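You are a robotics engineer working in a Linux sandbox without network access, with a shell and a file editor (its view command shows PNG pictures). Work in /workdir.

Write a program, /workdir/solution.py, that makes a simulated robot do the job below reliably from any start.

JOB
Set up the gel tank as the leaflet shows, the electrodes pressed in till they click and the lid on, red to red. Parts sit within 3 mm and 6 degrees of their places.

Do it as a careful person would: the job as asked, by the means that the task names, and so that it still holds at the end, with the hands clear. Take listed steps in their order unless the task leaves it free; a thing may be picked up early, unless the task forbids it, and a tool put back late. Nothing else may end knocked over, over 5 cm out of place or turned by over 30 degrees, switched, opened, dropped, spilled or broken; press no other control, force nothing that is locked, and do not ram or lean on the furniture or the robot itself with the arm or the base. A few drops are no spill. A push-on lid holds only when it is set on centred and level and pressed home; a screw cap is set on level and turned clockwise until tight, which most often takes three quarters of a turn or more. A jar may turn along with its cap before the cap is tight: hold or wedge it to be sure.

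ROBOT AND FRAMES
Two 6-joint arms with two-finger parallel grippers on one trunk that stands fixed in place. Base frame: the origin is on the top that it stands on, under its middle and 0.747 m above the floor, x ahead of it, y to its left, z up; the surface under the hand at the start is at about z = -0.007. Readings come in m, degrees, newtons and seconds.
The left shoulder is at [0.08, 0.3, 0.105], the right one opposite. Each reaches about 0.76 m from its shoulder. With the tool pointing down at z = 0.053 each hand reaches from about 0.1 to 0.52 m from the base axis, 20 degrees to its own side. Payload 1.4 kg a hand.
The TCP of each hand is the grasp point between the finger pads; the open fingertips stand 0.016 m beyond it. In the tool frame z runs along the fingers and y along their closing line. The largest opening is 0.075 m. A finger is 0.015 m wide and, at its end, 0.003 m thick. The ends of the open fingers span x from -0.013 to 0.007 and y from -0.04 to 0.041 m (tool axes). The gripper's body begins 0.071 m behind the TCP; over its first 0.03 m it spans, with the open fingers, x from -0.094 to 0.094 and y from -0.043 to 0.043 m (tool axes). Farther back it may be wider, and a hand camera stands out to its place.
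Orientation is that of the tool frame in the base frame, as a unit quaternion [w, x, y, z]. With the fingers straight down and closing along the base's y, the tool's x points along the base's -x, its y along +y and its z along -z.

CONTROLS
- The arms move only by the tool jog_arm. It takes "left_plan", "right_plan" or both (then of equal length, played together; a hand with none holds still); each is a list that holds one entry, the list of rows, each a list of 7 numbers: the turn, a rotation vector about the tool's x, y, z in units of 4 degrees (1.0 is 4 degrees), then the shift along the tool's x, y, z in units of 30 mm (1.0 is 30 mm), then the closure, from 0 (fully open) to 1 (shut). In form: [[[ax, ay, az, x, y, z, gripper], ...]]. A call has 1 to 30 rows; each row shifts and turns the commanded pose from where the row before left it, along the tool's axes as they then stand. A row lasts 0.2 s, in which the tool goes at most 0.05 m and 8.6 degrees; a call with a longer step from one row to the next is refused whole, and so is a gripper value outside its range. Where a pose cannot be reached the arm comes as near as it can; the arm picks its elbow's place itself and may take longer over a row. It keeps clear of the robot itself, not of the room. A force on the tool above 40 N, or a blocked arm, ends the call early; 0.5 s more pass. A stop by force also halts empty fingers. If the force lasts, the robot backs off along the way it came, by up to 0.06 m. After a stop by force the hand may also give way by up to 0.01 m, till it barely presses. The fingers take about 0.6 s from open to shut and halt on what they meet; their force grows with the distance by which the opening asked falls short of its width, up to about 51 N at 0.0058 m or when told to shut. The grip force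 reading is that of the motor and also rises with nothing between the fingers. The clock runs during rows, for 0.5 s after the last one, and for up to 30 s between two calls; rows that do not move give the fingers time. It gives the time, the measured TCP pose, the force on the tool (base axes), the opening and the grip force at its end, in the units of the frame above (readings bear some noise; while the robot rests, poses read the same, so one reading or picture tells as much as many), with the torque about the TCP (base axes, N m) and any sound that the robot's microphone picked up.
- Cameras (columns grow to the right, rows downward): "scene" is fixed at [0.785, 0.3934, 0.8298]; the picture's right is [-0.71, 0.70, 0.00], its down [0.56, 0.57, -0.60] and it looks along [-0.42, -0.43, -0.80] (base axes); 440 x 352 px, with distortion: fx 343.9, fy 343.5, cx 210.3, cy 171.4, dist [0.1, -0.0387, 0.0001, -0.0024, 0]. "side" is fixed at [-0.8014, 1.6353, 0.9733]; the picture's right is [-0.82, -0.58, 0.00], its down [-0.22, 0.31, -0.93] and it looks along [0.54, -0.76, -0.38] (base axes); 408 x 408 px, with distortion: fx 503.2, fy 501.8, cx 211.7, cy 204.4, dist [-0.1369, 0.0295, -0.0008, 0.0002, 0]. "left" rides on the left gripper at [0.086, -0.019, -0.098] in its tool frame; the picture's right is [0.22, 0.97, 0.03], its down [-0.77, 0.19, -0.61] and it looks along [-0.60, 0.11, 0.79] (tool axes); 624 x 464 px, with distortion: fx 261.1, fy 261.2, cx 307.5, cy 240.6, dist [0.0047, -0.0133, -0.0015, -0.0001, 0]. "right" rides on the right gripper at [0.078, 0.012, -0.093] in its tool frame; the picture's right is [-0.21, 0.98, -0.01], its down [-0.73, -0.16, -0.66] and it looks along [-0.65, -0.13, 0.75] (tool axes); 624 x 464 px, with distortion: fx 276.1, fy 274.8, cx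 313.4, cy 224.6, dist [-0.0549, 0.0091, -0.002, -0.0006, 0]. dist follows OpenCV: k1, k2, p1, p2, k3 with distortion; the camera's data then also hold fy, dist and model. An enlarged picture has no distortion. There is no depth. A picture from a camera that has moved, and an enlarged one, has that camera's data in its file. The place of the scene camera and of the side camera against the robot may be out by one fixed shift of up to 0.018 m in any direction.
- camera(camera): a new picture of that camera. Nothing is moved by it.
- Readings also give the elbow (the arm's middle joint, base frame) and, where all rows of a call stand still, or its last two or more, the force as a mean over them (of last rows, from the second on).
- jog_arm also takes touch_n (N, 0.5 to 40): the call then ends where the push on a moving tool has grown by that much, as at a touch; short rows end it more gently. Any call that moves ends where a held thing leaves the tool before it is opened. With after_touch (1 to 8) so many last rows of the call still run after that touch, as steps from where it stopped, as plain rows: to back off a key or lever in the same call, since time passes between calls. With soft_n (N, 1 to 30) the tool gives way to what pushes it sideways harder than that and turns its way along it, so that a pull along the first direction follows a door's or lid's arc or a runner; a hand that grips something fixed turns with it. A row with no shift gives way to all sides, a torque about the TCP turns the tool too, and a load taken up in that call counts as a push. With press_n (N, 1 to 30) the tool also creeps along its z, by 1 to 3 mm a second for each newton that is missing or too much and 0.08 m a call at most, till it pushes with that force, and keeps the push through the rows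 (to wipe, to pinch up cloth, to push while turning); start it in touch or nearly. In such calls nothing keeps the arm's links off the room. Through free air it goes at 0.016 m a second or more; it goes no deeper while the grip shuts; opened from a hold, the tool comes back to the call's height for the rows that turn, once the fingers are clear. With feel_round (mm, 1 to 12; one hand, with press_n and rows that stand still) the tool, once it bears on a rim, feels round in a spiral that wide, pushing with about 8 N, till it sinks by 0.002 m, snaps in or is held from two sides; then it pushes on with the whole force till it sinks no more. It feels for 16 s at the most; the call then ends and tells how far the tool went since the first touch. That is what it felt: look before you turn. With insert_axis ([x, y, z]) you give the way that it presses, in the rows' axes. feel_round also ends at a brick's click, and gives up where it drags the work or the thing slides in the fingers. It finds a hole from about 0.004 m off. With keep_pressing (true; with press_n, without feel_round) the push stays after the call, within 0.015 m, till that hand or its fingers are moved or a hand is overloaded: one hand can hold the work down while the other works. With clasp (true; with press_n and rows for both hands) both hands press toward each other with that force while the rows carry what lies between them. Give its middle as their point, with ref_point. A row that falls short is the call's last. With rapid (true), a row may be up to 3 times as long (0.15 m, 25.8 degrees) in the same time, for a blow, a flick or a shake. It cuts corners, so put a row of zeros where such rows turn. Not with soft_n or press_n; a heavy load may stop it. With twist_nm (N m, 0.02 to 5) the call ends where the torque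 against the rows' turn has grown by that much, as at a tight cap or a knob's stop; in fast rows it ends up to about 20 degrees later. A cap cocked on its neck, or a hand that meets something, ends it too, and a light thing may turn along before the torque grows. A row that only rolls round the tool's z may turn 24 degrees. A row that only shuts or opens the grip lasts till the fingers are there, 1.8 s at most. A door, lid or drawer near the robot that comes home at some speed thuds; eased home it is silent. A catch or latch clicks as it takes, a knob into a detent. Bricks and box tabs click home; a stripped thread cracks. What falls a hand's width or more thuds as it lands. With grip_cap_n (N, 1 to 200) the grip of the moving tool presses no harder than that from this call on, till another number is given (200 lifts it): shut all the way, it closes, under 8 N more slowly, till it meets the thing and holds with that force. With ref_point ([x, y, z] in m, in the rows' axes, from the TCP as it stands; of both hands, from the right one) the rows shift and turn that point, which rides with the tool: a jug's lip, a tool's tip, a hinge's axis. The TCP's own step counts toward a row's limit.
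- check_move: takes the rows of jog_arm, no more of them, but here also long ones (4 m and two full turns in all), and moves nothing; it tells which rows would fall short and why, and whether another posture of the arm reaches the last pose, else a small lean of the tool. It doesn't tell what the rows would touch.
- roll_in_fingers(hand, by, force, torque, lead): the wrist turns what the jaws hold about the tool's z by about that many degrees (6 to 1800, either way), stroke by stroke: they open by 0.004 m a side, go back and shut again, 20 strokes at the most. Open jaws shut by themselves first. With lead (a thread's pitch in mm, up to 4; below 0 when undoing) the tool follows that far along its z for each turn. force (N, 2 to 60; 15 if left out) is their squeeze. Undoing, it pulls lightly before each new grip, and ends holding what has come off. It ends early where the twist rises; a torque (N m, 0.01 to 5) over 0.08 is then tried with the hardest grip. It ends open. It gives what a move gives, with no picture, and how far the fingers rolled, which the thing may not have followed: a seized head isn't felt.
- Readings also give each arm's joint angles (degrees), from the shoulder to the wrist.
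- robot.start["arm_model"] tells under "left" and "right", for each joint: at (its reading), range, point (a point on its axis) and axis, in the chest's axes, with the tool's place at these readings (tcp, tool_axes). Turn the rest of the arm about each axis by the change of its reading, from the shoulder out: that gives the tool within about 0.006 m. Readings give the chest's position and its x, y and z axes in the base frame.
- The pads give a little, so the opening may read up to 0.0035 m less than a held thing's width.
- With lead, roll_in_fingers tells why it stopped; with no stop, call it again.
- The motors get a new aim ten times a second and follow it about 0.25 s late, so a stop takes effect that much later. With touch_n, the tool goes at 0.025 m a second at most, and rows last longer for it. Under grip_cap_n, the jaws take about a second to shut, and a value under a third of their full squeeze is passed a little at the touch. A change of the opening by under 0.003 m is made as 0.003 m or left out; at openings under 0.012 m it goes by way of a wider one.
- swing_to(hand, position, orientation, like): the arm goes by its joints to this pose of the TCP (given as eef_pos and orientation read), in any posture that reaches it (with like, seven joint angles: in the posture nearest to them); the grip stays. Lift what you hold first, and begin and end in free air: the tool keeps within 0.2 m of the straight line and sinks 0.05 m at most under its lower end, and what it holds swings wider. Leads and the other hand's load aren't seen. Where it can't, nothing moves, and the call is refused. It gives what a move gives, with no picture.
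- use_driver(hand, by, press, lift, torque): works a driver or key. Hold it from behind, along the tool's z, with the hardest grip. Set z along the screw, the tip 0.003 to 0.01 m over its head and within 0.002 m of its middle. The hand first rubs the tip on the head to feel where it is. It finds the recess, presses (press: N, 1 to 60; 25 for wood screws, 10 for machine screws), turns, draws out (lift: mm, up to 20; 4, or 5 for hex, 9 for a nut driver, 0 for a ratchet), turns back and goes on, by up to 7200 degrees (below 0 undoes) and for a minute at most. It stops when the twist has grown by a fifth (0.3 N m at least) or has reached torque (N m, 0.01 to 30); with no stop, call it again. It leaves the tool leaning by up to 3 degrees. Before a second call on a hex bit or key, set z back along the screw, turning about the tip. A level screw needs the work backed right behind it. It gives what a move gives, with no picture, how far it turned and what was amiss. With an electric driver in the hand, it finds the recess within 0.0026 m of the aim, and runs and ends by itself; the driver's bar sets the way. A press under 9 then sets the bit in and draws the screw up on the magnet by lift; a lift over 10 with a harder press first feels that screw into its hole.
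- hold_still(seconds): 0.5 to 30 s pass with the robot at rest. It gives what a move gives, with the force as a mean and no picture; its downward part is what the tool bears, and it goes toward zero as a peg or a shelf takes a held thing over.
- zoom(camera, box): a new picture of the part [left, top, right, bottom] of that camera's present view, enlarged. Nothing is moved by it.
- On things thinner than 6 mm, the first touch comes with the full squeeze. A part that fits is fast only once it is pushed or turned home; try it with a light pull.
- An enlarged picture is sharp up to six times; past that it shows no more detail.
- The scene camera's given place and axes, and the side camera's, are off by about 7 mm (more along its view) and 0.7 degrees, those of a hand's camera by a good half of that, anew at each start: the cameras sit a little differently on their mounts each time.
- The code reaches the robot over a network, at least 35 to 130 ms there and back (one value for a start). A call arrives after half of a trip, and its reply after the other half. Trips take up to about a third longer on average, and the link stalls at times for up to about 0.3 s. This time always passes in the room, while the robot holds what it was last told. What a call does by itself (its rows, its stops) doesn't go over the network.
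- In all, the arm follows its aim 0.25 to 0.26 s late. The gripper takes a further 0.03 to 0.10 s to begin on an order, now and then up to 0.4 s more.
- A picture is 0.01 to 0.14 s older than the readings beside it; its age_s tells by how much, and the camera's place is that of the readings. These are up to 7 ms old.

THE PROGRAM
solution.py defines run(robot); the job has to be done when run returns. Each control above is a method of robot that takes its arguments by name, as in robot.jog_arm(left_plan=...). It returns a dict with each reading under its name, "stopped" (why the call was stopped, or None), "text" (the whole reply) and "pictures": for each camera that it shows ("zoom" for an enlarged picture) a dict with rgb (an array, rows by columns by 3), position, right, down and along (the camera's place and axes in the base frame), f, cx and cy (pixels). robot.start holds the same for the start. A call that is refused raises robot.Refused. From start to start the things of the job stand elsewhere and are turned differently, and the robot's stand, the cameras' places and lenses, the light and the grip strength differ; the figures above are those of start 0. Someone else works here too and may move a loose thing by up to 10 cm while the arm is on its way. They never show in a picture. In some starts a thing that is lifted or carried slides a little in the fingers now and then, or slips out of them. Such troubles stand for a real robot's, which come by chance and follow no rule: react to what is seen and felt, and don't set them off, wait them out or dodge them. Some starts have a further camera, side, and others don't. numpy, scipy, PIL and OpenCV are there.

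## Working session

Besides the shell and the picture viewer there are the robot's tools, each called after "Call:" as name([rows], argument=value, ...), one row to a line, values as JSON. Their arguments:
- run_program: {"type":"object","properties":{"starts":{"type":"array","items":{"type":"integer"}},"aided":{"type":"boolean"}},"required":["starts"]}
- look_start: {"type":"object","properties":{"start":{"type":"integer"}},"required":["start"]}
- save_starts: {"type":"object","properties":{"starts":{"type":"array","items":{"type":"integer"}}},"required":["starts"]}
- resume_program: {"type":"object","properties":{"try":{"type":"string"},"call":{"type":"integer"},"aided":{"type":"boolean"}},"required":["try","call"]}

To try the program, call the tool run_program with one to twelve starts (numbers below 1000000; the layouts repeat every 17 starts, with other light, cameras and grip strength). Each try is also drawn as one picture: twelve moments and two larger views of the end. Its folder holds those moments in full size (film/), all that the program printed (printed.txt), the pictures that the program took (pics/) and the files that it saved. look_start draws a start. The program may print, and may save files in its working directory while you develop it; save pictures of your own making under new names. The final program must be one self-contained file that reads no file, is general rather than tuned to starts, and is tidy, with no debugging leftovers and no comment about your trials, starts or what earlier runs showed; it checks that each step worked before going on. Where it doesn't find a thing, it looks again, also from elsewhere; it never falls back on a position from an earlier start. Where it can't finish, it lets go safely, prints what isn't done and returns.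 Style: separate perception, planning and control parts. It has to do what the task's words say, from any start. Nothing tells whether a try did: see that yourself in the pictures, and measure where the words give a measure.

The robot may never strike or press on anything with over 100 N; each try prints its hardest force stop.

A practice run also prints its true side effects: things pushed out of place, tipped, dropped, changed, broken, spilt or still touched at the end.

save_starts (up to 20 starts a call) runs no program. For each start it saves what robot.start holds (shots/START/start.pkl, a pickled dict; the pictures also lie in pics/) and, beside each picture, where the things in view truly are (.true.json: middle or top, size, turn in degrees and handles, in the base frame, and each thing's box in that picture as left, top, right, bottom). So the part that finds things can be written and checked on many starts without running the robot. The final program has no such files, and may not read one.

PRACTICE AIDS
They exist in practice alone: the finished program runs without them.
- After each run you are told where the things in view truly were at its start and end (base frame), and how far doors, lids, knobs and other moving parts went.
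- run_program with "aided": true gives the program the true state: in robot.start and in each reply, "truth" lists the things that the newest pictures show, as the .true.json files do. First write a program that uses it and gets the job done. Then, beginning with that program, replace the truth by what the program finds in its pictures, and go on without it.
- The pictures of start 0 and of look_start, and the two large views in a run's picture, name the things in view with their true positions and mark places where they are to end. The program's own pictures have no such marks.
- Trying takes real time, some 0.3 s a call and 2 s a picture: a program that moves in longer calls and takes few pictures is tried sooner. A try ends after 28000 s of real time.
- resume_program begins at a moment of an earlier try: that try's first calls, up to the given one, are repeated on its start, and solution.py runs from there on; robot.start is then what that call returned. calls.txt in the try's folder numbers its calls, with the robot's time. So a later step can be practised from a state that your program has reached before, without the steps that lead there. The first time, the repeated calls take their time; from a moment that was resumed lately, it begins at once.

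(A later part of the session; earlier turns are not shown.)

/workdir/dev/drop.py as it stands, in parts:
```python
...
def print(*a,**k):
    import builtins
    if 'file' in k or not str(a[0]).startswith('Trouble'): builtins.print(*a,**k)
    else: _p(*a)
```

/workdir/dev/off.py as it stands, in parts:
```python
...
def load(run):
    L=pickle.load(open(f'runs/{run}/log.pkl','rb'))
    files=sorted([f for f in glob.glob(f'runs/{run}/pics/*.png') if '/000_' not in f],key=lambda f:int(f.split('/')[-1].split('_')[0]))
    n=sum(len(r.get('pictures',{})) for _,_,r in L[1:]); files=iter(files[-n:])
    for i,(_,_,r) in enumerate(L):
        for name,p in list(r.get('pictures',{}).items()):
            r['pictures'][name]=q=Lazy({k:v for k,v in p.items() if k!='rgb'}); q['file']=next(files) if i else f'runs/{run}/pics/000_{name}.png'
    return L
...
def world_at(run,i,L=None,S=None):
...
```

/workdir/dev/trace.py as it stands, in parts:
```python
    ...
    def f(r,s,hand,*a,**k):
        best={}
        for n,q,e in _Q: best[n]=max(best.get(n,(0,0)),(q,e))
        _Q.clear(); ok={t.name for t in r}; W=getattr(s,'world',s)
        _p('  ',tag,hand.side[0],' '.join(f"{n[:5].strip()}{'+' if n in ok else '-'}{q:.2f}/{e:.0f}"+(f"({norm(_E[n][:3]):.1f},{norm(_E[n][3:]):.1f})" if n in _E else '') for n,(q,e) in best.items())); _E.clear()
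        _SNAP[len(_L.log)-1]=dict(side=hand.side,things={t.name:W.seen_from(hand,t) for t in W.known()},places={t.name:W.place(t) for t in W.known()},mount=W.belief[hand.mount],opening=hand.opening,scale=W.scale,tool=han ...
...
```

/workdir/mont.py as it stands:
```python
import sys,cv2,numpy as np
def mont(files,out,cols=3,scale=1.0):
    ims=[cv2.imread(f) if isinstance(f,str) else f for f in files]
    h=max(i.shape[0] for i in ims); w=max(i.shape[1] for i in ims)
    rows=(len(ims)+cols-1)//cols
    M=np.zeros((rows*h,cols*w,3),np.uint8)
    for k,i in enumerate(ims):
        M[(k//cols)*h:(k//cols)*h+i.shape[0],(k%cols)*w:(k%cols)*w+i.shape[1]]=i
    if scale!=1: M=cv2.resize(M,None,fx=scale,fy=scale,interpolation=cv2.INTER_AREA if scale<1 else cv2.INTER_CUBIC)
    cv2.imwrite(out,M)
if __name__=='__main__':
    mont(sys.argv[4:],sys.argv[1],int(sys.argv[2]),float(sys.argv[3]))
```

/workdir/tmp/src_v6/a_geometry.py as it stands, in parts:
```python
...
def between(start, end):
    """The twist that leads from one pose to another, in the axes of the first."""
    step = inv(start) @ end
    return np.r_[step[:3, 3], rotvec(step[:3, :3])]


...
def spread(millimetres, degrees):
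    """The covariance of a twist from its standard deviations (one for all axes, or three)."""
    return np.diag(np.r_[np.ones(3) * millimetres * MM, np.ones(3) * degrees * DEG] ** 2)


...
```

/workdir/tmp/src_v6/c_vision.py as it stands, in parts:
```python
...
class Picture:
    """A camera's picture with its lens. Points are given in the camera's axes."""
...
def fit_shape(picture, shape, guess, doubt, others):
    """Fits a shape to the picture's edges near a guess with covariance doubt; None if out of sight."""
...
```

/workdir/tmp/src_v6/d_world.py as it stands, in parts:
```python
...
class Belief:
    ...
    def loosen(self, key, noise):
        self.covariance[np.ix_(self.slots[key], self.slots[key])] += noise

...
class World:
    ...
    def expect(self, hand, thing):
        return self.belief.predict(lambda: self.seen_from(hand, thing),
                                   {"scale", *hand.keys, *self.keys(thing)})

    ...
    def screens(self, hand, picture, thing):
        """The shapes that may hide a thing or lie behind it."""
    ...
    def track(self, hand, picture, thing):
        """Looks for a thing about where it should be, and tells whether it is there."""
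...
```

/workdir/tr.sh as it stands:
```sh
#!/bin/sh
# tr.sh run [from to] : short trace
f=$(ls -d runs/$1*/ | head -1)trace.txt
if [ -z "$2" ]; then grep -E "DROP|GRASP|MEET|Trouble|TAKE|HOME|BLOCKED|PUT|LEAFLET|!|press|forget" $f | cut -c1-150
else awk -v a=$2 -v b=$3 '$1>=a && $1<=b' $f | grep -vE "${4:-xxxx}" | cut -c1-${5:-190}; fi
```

View /workdir/tmp/m.png

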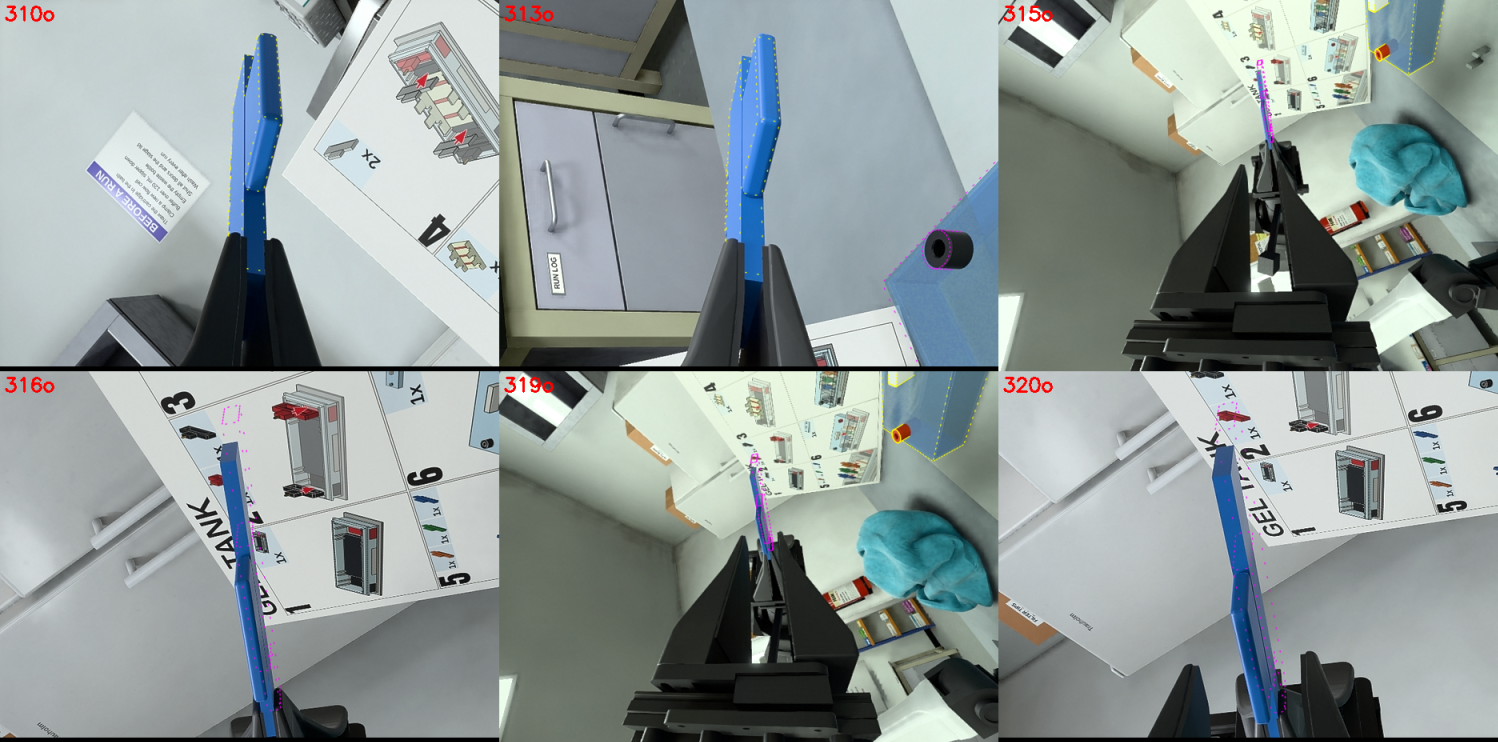

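```bash
cd /workdir && cat dev/off.py dev/view.py | head -70
```

```text
import os,sys,glob,pickle,time,json; sys.path[:0]=['dev','.']
for f in sorted(glob.glob('src/*.py')): exec(compile(open(f).read(),f,'exec'))
np.set_printoptions(suppress=True,linewidth=200)
from mont import mont
def load(run):
    L=pickle.load(open(f'runs/{run}/log.pkl','rb'))
    files=sorted([f for f in glob.glob(f'runs/{run}/pics/*.png') if '/000_' not in f],key=lambda f:int(f.split('/')[-1].split('_')[0]))
    n=sum(len(r.get('pictures',{})) for _,_,r in L[1:]); files=iter(files[-n:])
    for i,(_,_,r) in enumerate(L):
        for name,p in list(r.get('pictures',{}).items()):
            r['pictures'][name]=q=Lazy({k:v for k,v in p.items() if k!='rgb'}); q['file']=next(files) if i else f'runs/{run}/pics/000_{name}.png'
    return L
class Lazy(dict):
    def __missing__(s,k):
        if k!='rgb': raise KeyError(k)
        return cv2.imread(s['file'])[...,::-1].copy()
NAMES={'gel tank':'tank','gel tray':'tray','gel tank lid':'lid','casting gate':'gate','red electrode':'red electrode','black electrode':'black electrode',**{f'{c} gel comb':f'{c} comb' for c in('blue','green','orange')}}
def truths(replies):
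    out={}
    for r in replies:
        new={}
        for t in r.get('truth') or []:
            if t['name'] in NAMES: new.setdefault(NAMES[t['name']],[]).append(t)
        for k,v in new.items():
            if len(v)>=len(out.get(k,[])): out[k]=v
    return out
def error(W,th,TT):
    T=W.place(th); c=apply(T,(th.shape.high*Z)/2*W.scale); ts=TT.get('gate' if 'gate' in th.name else th.name)
    if not ts: return np.full(4,np.nan)
    t=min(ts,key=lambda t:norm(c-t['centre'])); m=180 if th.reversible else 360
    return np.r_[(c-t['centre'])*1e3,(np.degrees(bearing(T[:3,0]))-t['yaw']+m/2)%m-m/2]
def overlay(W,hand,P,z=1,things=None):
    im=cv2.resize(P.rgb[...,::-1],None,fx=z,fy=z,interpolation=cv2.INTER_CUBIC)
    tool=inv(W.belief[hand.mount])
    for o in [Outline(P,th.shape,W.seen_from(hand,th),W.screens(hand,P,th)) for th in things or W.known()]+[Outline(P,hand.fingers(),tool,[])]:
        for u,a in zip(o.pixels,o.along):
            p=(u+.5)*z-.5; cv2.line(im,tuple(((p-a*1.)*16).astype(int)),tuple(((p+a*1.)*16).astype(int)),(255,0,255),1,cv2.LINE_AA,4)
    return im
def crop_fit(P,shape,T,others=(),size=460,label=''):
    o=Outline(P,shape,T,others); o.search(3); s,_=o.matcher(.8)(np.zeros(len(o.weight)))
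    lo=np.maximum(o.pixels.min(0)-6,0).astype(int); hi=np.minimum(o.pixels.max(0)+6,P.size).astype(int); z=size/(hi-lo).max()
    im=cv2.resize(P.rgb[lo[1]:hi[1],lo[0]:hi[0],::-1],None,fx=z,fy=z,interpolation=cv2.INTER_CUBIC)
    for u,a,v,w in zip(o.pixels,o.along,s,o.weight):
        p=(u-lo+.5)*z-.5; a=a*(.5+3*w); cv2.line(im,tuple(((p-a)*16).astype(int)),tuple(((p+a)*16).astype(int)),(0,255,255) if v>.3 else (255,0,255),1,cv2.LINE_AA,4)
    cv2.putText(im,label+' %.2f/%d'%(s@o.weight/o.weight.sum(),o.weight.sum()),(3,15),0,.5,(0,0,255),2)
    return im
def world_at(run,i,L=None,S=None):
    L=L or load(run); d=(S or pickle.load(open(f'runs/{run}/snap.pkl','rb')))[('w',i)]; W=World(L[0][2])
    W.belief.mean=dict(zip(W.belief.mean,d['mean'])); W.belief.covariance=d['cov'].copy()
    for s,(j,o) in d['hands'].items(): W.hands[s].joints,W.hands[s].opening=j,o
    for n,r in d['things'].items(): vars(W.things[n]).update(r,holder=r['holder'] and W.hands[r['holder']],shape=Shape(r['shape']))
    W.last_seen={W.things[n]:p for n,p in d['last'].items()}
    h=W.hands[L[i][1]['camera']]
    return W,h,Picture(L[i][2]['pictures'][h.side])
# view.py run cols scale idx... (o suffix = overlay)
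exec(open('dev/off.py').read())
run=glob.glob(f'runs/{sys.argv[1]}')[0][5:]; L=load(run); S=pickle.load(open(f'runs/{run}/snap.pkl','rb')); K=make_kit(); ims=[]
for a in sys.argv[4:]:
    i=int(a.rstrip('o')); d=list(L[i][2]['pictures'].values())[0]; P=Picture(d); im=P.rgb[...,::-1].copy()
    if a.endswith('o') and i in S:
        s=S[i]; K['tank'].shape=Shape(s.get('tank',K['tank'].shape.drawing)); tool=inv(s['mount']); tool[:3,3]/=s['scale']
        for n,T in s['things'].items():
            o=Outline(P,K[n].shape,T,[(finger_shape(round(s['opening']/MM),round(s['scale'],2)),tool)]+[(K[m].shape,U) for m,U in s['things'].items() if m!=n])
            for u,v in zip(o.pixels,o.along): cv2.line(im,tuple(((u-v)*16).astype(int)),tuple(((u+v)*16).astype(int)),(0,255,255) if n in s['ok'] else (255,0,255),1,cv2.LINE_AA,4)
    cv2.putText(im,a,(5,25),0,.8,(0,0,255),2); ims.append(im)
mont(ims,'tmp/m.png',int(sys.argv[2]),float(sys.argv[3]))
```

```bash
cd /workdir && export OMP_NUM_THREADS=1; cat > tmp/q4.py <<'E'
exec(open('dev/off.py').read())
run='024_start56'; L=load(run); S=pickle.load(open(f'runs/{run}/snap.pkl','rb'))
U=np.array([1e3]*3+[57.3]*3)
for i in (295,298,315,319,327):
  for mm,dg in ((0,0),(3,2),(8,4),(15,6)):
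    W,h,P=world_at(run,i,L,S); th=W.things['blue comb']
    W.belief.loosen(th,spread(mm,dg)); out=[]
    for pic in (P,Picture(L[i+1][2]['pictures']['zoom'])):
        g,d=W.expect(h,th); f=fit_shape(pic,th.shape,g,d+spread(.3,.2),W.screens(h,pic,th))
        out+=[(np.sqrt(np.diag(d))*U).round(1),(between(g,f.place)*U).round(1),'%.2f/%d'%(f.quality,f.extent),W.track(h,pic,th)]
    print(i,mm,*out)
E
python3 tmp/q4.py
```

```text
295 0 [2.5 2.2 2.5 0.4 0.5 0.5] [ 4.5  1.2 -0.2  0.1 -1.   0.2] 0.35/51 True [0.3 1.8 1.  0.4 0.4 0.3] [ 0.9  0.8 -0.6  0.3 -0.9  0.2] 0.41/109 True
295 3 [4.1 3.8 4.  2.  2.1 2.1] [ 4.9  1.3 -0.9 -0.5 -2.2  0.2] 0.39/46 True [0.4 3.2 1.4 1.5 0.6 0.4] [ 0.6  2.5 -1.1  0.2  0.5  0.1] 0.47/102 True
295 8 [8.8 8.7 8.8 4.  4.  4. ] [ 5.2  3.9 -1.9 -0.3 -2.3  0.3] 0.39/46 True [0.5 6.  2.2 2.1 0.7 0.5] [ 0.4  0.9 -0.3  0.3  0.8  0. ] 0.46/106 True
295 15 [16. 16. 16.  6.  6.  6.] [ 5.3  5.7 -2.7 -0.2 -2.4  0.4] 0.39/46 True [0.6 7.8 2.7 2.5 0.7 0.5] [ 0.3 -1.   0.5  0.2  0.9 -0.1] 0.45/106 True
298 0 [0.9 1.5 0.9 0.3 0.3 0.3] [ 1.1  1.3 -0.6  0.  -0.7 -0.1] 0.46/58 True [0.2 1.2 0.7 0.3 0.2 0.2] [ 0.7  1.3 -1.  -0.2 -0.3 -0. ] 0.53/102 True
298 3 [3.3 3.5 3.3 2.  2.  2. ] [ 1.4  1.5 -0.9 -0.3 -1.3 -0.1] 0.44/58 True [0.3 2.5 1.4 1.4 0.4 0.3] [ 0.3  1.  -0.7  0.   0.5 -0. ] 0.52/108 True
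298 8 [8.5 8.6 8.5 4.  4.  4. ] [ 1.6  4.3 -2.1  0.  -1.1  0. ] 0.45/58 True [0.4 3.7 1.9 1.9 0.5 0.3] [ 0.2 -1.2  0.1 -0.3  0.4 -0.1] 0.49/108 True
298 15 [15.9 15.9 15.9  6.   6.   6. ] [ 1.6  4.9 -2.3  0.3 -1.   0.1] 0.46/57 True [0.4 4.  2.1 2.  0.5 0.3] [ 0.2 -1.8  0.2 -0.7  0.4 -0.2] 0.49/108 True
315 0 [2.  3.3 4.1 0.6 0.4 0.4] [-4.2 -1.1 -0.4 -0.   0.7 -0. ] 0.20/52 False [2.  3.3 4.1 0.6 0.4 0.4] [-3.8 -0.1 -1.1  0.   0.  -0.2] 0.20/77 False
315 3 [3.8 4.6 5.2 2.1 2.  2. ] [-6.1 -1.9  0.6  0.5  3.7 -2.1] 0.32/60 True [0.3 2.2 3.7 2.  0.5 0.4] [-0.2  0.7  1.8  0.   0.8 -0.1] 0.17/86 False
315 8 [8.7 9.1 9.4 4.  4.  4. ] [-4.9 -7.3  4.4  1.2  2.5 -0.7] 0.42/53 True [0.4 1.9 3.5 2.6 0.6 0.4] [ 1.4 -0.4 -1.  -0.3 -2.1  0.3] 0.55/72 True
315 15 [16.  16.2 16.4  6.   6.   6. ] [-4.8 -6.8  5.3  1.7  2.6 -0.7] 0.42/55 True [0.4 2.3 4.1 3.1 0.6 0.4] [ 1.4 -0.8 -1.7 -0.8 -2.2  0.3] 0.54/73 True
319 0 [1.6 2.7 3.4 0.5 0.3 0.4] [-3.6 -1.   0.3  0.   0.1 -0.1] 0.22/69 False [1.6 2.7 3.4 0.5 0.3 0.4] [-3.3 -0.4  0.7 -0.  -0.1 -0.1] 0.25/97 False
319 3 [3.6 4.2 4.7 2.1 2.  2. ] [-7.3 -3.4  0.6  0.6  5.3 -3.6] 0.30/69 False [3.6 4.2 4.7 2.1 2.  2. ] [-3.2  0.2  1.4 -0.7 -0.1  0. ] 0.23/97 False
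319 8 [8.6 8.9 9.1 4.  4.  4. ] [ -4.7 -11.1  -6.3   1.8   0.   -0.7] 0.39/46 True [0.8 2.3 4.8 2.9 1.1 0.6] [ 1.4  2.8  5.9  1.  -0.   0.3] 0.48/96 True
319 15 [16.  16.1 16.2  6.   6.   6. ] [ -5.1 -11.7  -8.1   2.2   0.1  -0.8] 0.37/47 True [0.8 2.6 5.5 3.6 1.1 0.6] [ 1.3  4.2  4.7  4.8 -0.5 -0.2] 0.48/96 True
327 0 [2.  3.2 4.1 0.5 0.3 0.4] [-4.6  2.2 -4.  -0.1  0.8 -0.3] 0.17/53 False [2.  3.2 4.1 0.5 0.3 0.4] [-3.2 -0.  -0.4 -0.1 -0.2 -0.3] 0.23/77 False
327 3 [3.7 4.5 5.2 2.1 2.  2. ] [-6.1 -1.9  0.2  0.6  4.  -2.7] 0.31/60 False [3.7 4.5 5.2 2.1 2.  2. ] [-3.   1.6  2.  -0.2 -0.1 -0.3] 0.21/80 False
327 8 [8.7 9.  9.4 4.  4.  4. ] [-6.2 -7.6  1.8  0.9  4.1 -2.7] 0.39/57 True [0.4 2.4 6.8 3.8 0.6 0.4] [-0.1 -0.5  1.1 -1.2  0.6  0.2] 0.38/89 True
327 15 [16.  16.2 16.4  6.   6.   6. ] [-6.3 -8.5  0.7  3.   4.  -2.8] 0.33/59 True [0.4 6.6 9.1 5.7 0.6 0.4] [-0.1  0.6  2.2 -2.4  0.8  0.2] 0.39/89 True
```

```bash
cd /workdir && grep -l "left the tool" runs/*/trace.txt | while read f; do echo "== $f"; grep -n -B8 -A1 -m1 "left the tool" $f | grep -E "grip|move|left the|forget|DROP" | cut -c1-110; done 2>/dev/null | head -70
```

```text
== runs/011_start26/trace.txt
407-380   move r 4 [ 260. -300.  200.] err [-0.4 -1.6 -0.1 -0.3  0.5  0.1] f [-0.4, 0.6, -1.8]  
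408-381   move l 20 [290. -90. 125.] err [-3.4 -0.8  3.  -0.5  0.1 -0.1] f [-1.0, 2.1, -0.9]  
411-383   move l 20 [260. 300. 200.] err [-0.5  1.2  1.6  0.1  0.5  0.2] f [0.7, -1.5, 0.5]  
412-384   move r 13 [ 365. -100.  184.] err [-3.2 -0.6  1.8  0.2  0.3  0.2] f [-1.8, -0.8, -3.0]  
414:386   ! follow Setback('stopped in row 13 (right hand): the held thing left the tool; the commanded pose i
415-387   forget lid 60 [ 379. -325.  127.]
== runs/020_start40/trace.txt
207-194   move r 1 [ 399. -490.   62.] err [-0.3  0.2 -1.  -0.   0.1 -0. ] f [-1.7, 0.9, -0.5]  
208-195   move r 5 [ 399. -490.   43.] err [ 0.9  0.4 -0.7  0.  -0.1 -0. ] f [-3.9, 2.2, -0.2]  
209-196   move r 1 [ 399. -490.   43.] err [-0.5 -0.1  0.1 -0.   0.1 -0. ] f [-0.6, 0.2, -1.4]  
210-197   grip 0.0049 58.3 [ 398.3 -490.    43.9] f [0.6, -0.4, -0.1] 
211-198   move r 4 [ 398. -490.   74.] err [ 1.   0.2 -2.5  0.1  0.3  0. ] f [0.1, 0.3, 0.0]  
215:201   ! follow Setback('stopped in row 8 (right hand): the held thing left the tool; the commanded pose is
216-202   forget second gate 10 [ 403. -421.  114.]
== runs/020_start44/trace.txt
358-338   move l 5 [353.  83.  56.] err [-1.6  1.  -0.4  0.3  0.3  0.4] f [-0.4, 0.1, 1.2]  
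359-339   move l 1 [353.  83.  56.] err [-0.3  0.2 -0.8 -0.1  0.   0.2] f [0.8, -0.2, -0.5]  
360-340   grip 0.0124 56.9 [353.   83.8  55.5] f [0.4, 0.9, 0.0] 
361-341   move l 4 [353.  84.  86.] err [-1.6  0.7 -3.1  0.4  0.6 -0.3] f [0.3, 1.6, -2.1]  
366:344   ! follow Setback('stopped in row 3 (left hand): the held thing left the tool; the commanded pose is 
367-344   ! put_down Setback('stopped in row 3 (left hand): the held thing left the tool; the commanded pose i
== runs/020_start55/trace.txt
202-207   move r 5 [ 374. -391.   46.] err [-0.5  0.3 -1.2  0.2  0.6  0.2] f [0.2, -0.8, -0.3]  
203-208   move r 1 [ 374. -391.   46.] err [-0.1  0.7 -2.6  0.1  0.5 -0.2] f [2.1, -1.3, 0.5]  
204-209   move r 1 [ 374. -391.   46.] err [-0.4 -0.5 -0.1  0.  -0.1  0. ] f [-1.8, 0.8, -2.1]  
205-210   grip 0.0049 50.9 [ 373.5 -391.7   46.2] f [0.1, 1.4, 0.3] 
206-211   move r 4 [ 374. -392.   76.] err [-0.4  0.2 -1.2 -0.   0.1 -0. ] f [-0.2, 0.1, -1.1]  
210:214   ! follow Setback('stopped in row 6 (right hand): the held thing left the tool; the commanded pose is
211-215   forget second gate 10 [ 376. -360.  103.]
== runs/024_start56/trace.txt
263-248   move r 4 [ 316. -434.   50.] err [-1.4 -0.2 -2.6  0.2  0.4 -0.1] f [2.1, -1.3, 0.5]  
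264-249   move r 1 [ 316. -434.   50.] err [-0.8  0.5 -1.9  0.1  0.4  0. ] f [-0.8, 0.7, -0.7]  
265-250   move r 1 [ 316. -434.   50.] err [ 0.1 -0.3 -0.3  0.2  0.1 -0.1] f [-0.2, 0.0, -0.3]  
266-251   grip 0.003 51.1 [ 316.2 -434.5   49.6] f [0.4, 0.1, 1.1] 
267-252   move r 4 [ 316. -434.   80.] err [ 0.5 -0.  -0.5 -0.1 -0.2 -0. ] f [0.0, 0.3, -0.9]  
271:255   ! follow Setback('stopped in row 15 (right hand): the held thing left the tool; the commanded pose i
272-256   forget blue comb 11 [ 336. -249.  108.]
```

```bash
cd /workdir && ./tr.sh 023_start41 118 156 "move|grip" 150;  ./tr.sh 023_start41 264 303 "zzz" 130 | sed 's/ err .*//'; export OMP_NUM_THREADS=1; python3 dev/view.py 023_start41 3 .7 129o 131o 268 270 272 274
```

```text
118    zoom l red e+0.44/115(1.1,0.1)
118 GRASP red electrode left end
128    look l red e-0.40/40
129    zoom l red e-0.37/72
130    look l red e-0.40/40
131    zoom l red e-0.37/74
131 Trouble with the red electrode: it can't be made out in the fingers.
132 MEET end -> tab [340. -29. 263.] [ 0.87 -0.41 -0.26] [ 0.49  0.77 -0.4 ]
134    look l tank+0.54/200(3.7,0.3) red e-0.44/48 blue+0.36/38(17.7,7.3) green+0.46/78(2.0,1.2) orang+0.33/50(2.2,1.0) first+0.47/24(6.8,4.4) secon+0
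135    zoom l tray-0.22/115 red e-0.34/73
136    look l tank+0.52/201(2.4,0.1) red e-0.44/48 blue+0.36/38(15.9,6.8) green+0.46/78(1.8,1.3) orang+0.34/51(3.3,0.9) first+0.47/23(4.3,3.0) secon+0
137    zoom l tray-0.28/119 red e-0.34/73
137 Trouble with the red electrode: it can't be made out in the fingers.
138 MEET end -> tab [340. -29. 263.] [ 0.87 -0.41 -0.26] [ 0.49  0.77 -0.4 ]
140    look l tank+0.53/202(4.1,0.2) red e-0.43/48 blue-0.34/38 green+0.45/79(3.7,1.5) orang+0.38/51(6.9,1.4) first-0.40/23 secon+0.59/39(1.7,1.3)
141    zoom l tray-0.23/117 red e-0.32/73
142    look l tank+0.53/201(2.7,0.2) red e-0.44/48 blue+0.36/38(17.6,8.4) green+0.44/78(3.4,1.3) orang+0.38/51(6.8,1.4) first-0.42/23 secon+0.59/39(1.
143    zoom l tray-0.25/115 red e-0.33/73
143 Trouble with the red electrode: it can't be made out in the fingers.
144 MEET end -> tab [340. -29. 263.] [ 0.87 -0.41 -0.26] [ 0.49  0.77 -0.4 ]
146    look l tank+0.52/205(3.6,0.5) red e+0.46/48(5.2,0.7) blue+0.35/39(18.6,8.5) green+0.46/81(3.2,1.2) orang+0.34/49(4.6,0.9) first-0.40/23 secon+0
147    zoom l tray-0.27/123 red e-0.37/83
149    look r tank+0.50/153(4.9,0.4) lid-0.27/85 red e+0.47/84(7.0,3.6) black-0.41/80 green-0.28/44
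150    zoom r tray-0.23/73 red e+0.59/128(2.7,1.1)
153    look r tank+0.47/159(3.3,0.2) lid-0.22/97 red e+0.51/97(2.1,0.7) black-0.05/95
154    zoom r tray-0.26/15 red e+0.50/119(0.9,0.6)
154 GRASP red electrode right tab
264   move r 21 [ 284. -145.  144.]
264 DROP tray 21 21
265 Trouble with the tray: drop.
266   forget tray 4 [ 320. -126.   99.]
267   move r 15 [ 300. -126.  142.]
268    look r tank+0.47/165(1.4,0.3) lid+0.54/104(3.0,0.4) green+0.50/103(1.7,0.5) orang+0.34/60(3.1,3.3) first+0.62/23(9.8,2.0) s
269   move r 5 [ 300. -181.  142.]
270    look r tray-0.30/121 tank+0.50/177(0.8,0.2) lid+0.55/84(1.9,1.0) blue+0.58/71(1.0,0.8) green+0.34/87(2.0,0.1) orang+0.34/10
271   move r 8 [300. -71. 142.]
272    look r tray-0.38/40 tank+0.48/184(0.9,0.3) lid+0.55/101(0.6,0.4) secon+0.75/24(10.1,10.1)
273   move r 7 [ 355. -156.  142.]
274    look r tray-0.25/77 tank+0.40/164(0.6,0.5) lid+0.55/80(1.7,0.6) green+0.53/81(1.4,0.3) orang+0.47/66(2.0,0.6) first+0.72/48
275   move r 5 [355. -96. 142.]
276    look r tray-0.18/171 tank+0.41/157(1.5,0.5) lid+0.55/121(1.4,0.5) secon+0.73/31(14.7,9.9)
277   move r 13 [ 225. -161.  142.]
278    look r tank+0.42/134(0.6,0.6) lid+0.54/56(5.2,0.6) blue+0.42/85(4.0,0.5) green-0.30/68 orang+0.31/82(1.1,0.4) first+0.60/56
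279   move r 6 [225. -91. 142.]
280    look r tray-0.25/81 tank+0.47/150(1.0,0.6) lid+0.54/58(4.3,1.2) green+0.40/82(1.0,0.6) secon+0.67/54(6.5,1.0)
281   move r 13 [ 320. -236.  142.]
282    look r tray-0.22/47 tank+0.50/192(1.2,0.5) lid+0.56/47(6.4,0.8) blue+0.55/89(1.5,0.5) green+0.35/76(0.6,0.2) orang+0.31/98(
283   move r 12 [320. -16. 142.]
284    look r tray-0.38/44 tank+0.53/206(0.8,0.3) lid+0.50/110(0.7,0.5)
285   move r 11 [ 280. -125.  142.]
286    look r tank+0.48/161(0.8,0.3) lid+0.56/87(0.9,0.5) green+0.45/97(0.9,0.1) orang+0.34/73(2.5,1.9) first+0.62/24(10.8,2.0) se
287   move r 10 [ 280. -255.  142.]
288    look r tray-0.28/53 tank+0.48/202(0.8,0.4) lid+0.55/40(8.3,1.1) blue+0.37/78(2.3,0.2) green+0.33/64(0.9,0.7) orang-0.30/75 
289   move r 11 [ 280. -385.  142.]
290    look r tray-0.30/243 tank+0.37/197(3.4,0.8) blue+0.37/64(0.7,0.9) green+0.39/72(1.2,1.4) orang+0.43/66(5.9,2.2) first+0.40/
291   move r 11 [ 400. -385.  142.]
292    look r tray-0.18/178 blue-0.43/15 first+0.39/79(1.9,0.9) secon+0.42/66(1.7,2.1)
293   move r 9 [ 400. -255.  142.]
294    look r blue+0.46/57(0.7,0.5) green-0.34/18 orang+0.35/41(2.3,0.9) first+0.59/91(1.8,0.6) secon+0.55/88(0.5,0.5)
295   move r 8 [ 400. -125.  142.]
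296    look r tank-0.27/138 lid+0.58/90(1.9,0.7) secon+0.68/41(3.4,2.1)
296   found tray [ 343. -133.   33.] -178 up [0.   0.75 0.67]
297    zoom r tray+0.36/260(0.4,0.4)
298   move r 16 [ 280. -300.  250.]
299   move l 16 [280.   5. 142.]
300    look l tank+0.51/168(1.0,0.5) tray-0.39/53(2.4,1.8) lid+0.65/89(0.2,0.2) blue+0.48/51(3.1,3.2) green+0.49/81(3.6,2.1) orang
300   found tray [ 273. -259.    0.] 5 up [-0.09  0.03  1.  ]
301    zoom l tray-0.35/105(3.5,7.7)
302   move l 9 [400.   5. 142.]
303    look l tray+0.41/250(2.4,0.5) lid+0.72/61(1.0,0.3) secon+0.63/87(2.4,0.6)
303   forget tray 2 [ 343. -132.   33.]
303 Trouble with the tray: no arm can take it to its seat from where it seems to be.
```

View /workdir/tmp/m.png

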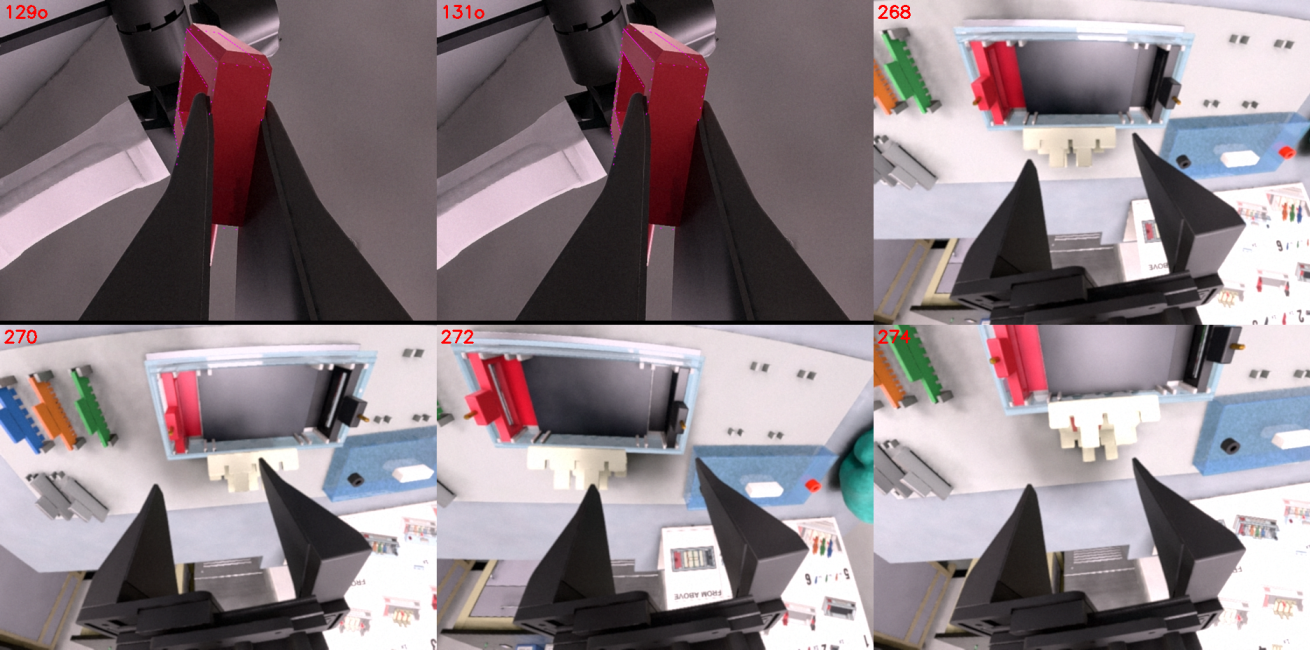

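```bash
cd /workdir && python3 - <<'E'
import json,glob,numpy as np
for s in (0,1,2,5,7,10):
    T={}
    for f in glob.glob(f'shots/{s}/**/*.true.json',recursive=True):
        d=json.load(open(f)); d=d if isinstance(d,list) else d.get('things',d)
        for t in d: T[t['name']]=t
    b,t=T['gel tank kit board'],T['gel tank']; k=[x for x in t if x in('centre','middle')][0]
    sc=max(t['size'])/.232; a=np.radians(t['yaw']); d=np.subtract(b[k],t[k]); 
    print(s,round(sc,3),np.round(np.array(b['size'])/sc*1e3,1),round((d[0]*np.cos(a)+d[1]*np.sin(a))/sc*1e3,1),round((-d[0]*np.sin(a)+d[1]*np.cos(a))/sc*1e3,1),'tank bottom-board bottom',round((t[k][2]-t['size'][2]/2-b[k][2]+b['size'][2]/2)*1e3,1),t['size'], [(n[:9],round((T[n][k][2]-T[n]['size'][2]/2-b[k][2]+b['size'][2]/2)*1e3,1)) for n in ('gel tray','gel tank lid','red electrode','blue gel comb') if n in T])
E
```

```text
0 0.935 [720.6 259.8  32.1] 0.3 54.9 tank bottom-board bottom 7.5 [0.217, 0.105, 0.047] [('gel tray', 0.5), ('gel tank ', 7.5), ('red elect', 7.5), ('blue gel ', 11.5)]Traceback (most recent call last):
  File "<stdin>", line 7, in <module>
KeyError: 'gel tank kit board'
```

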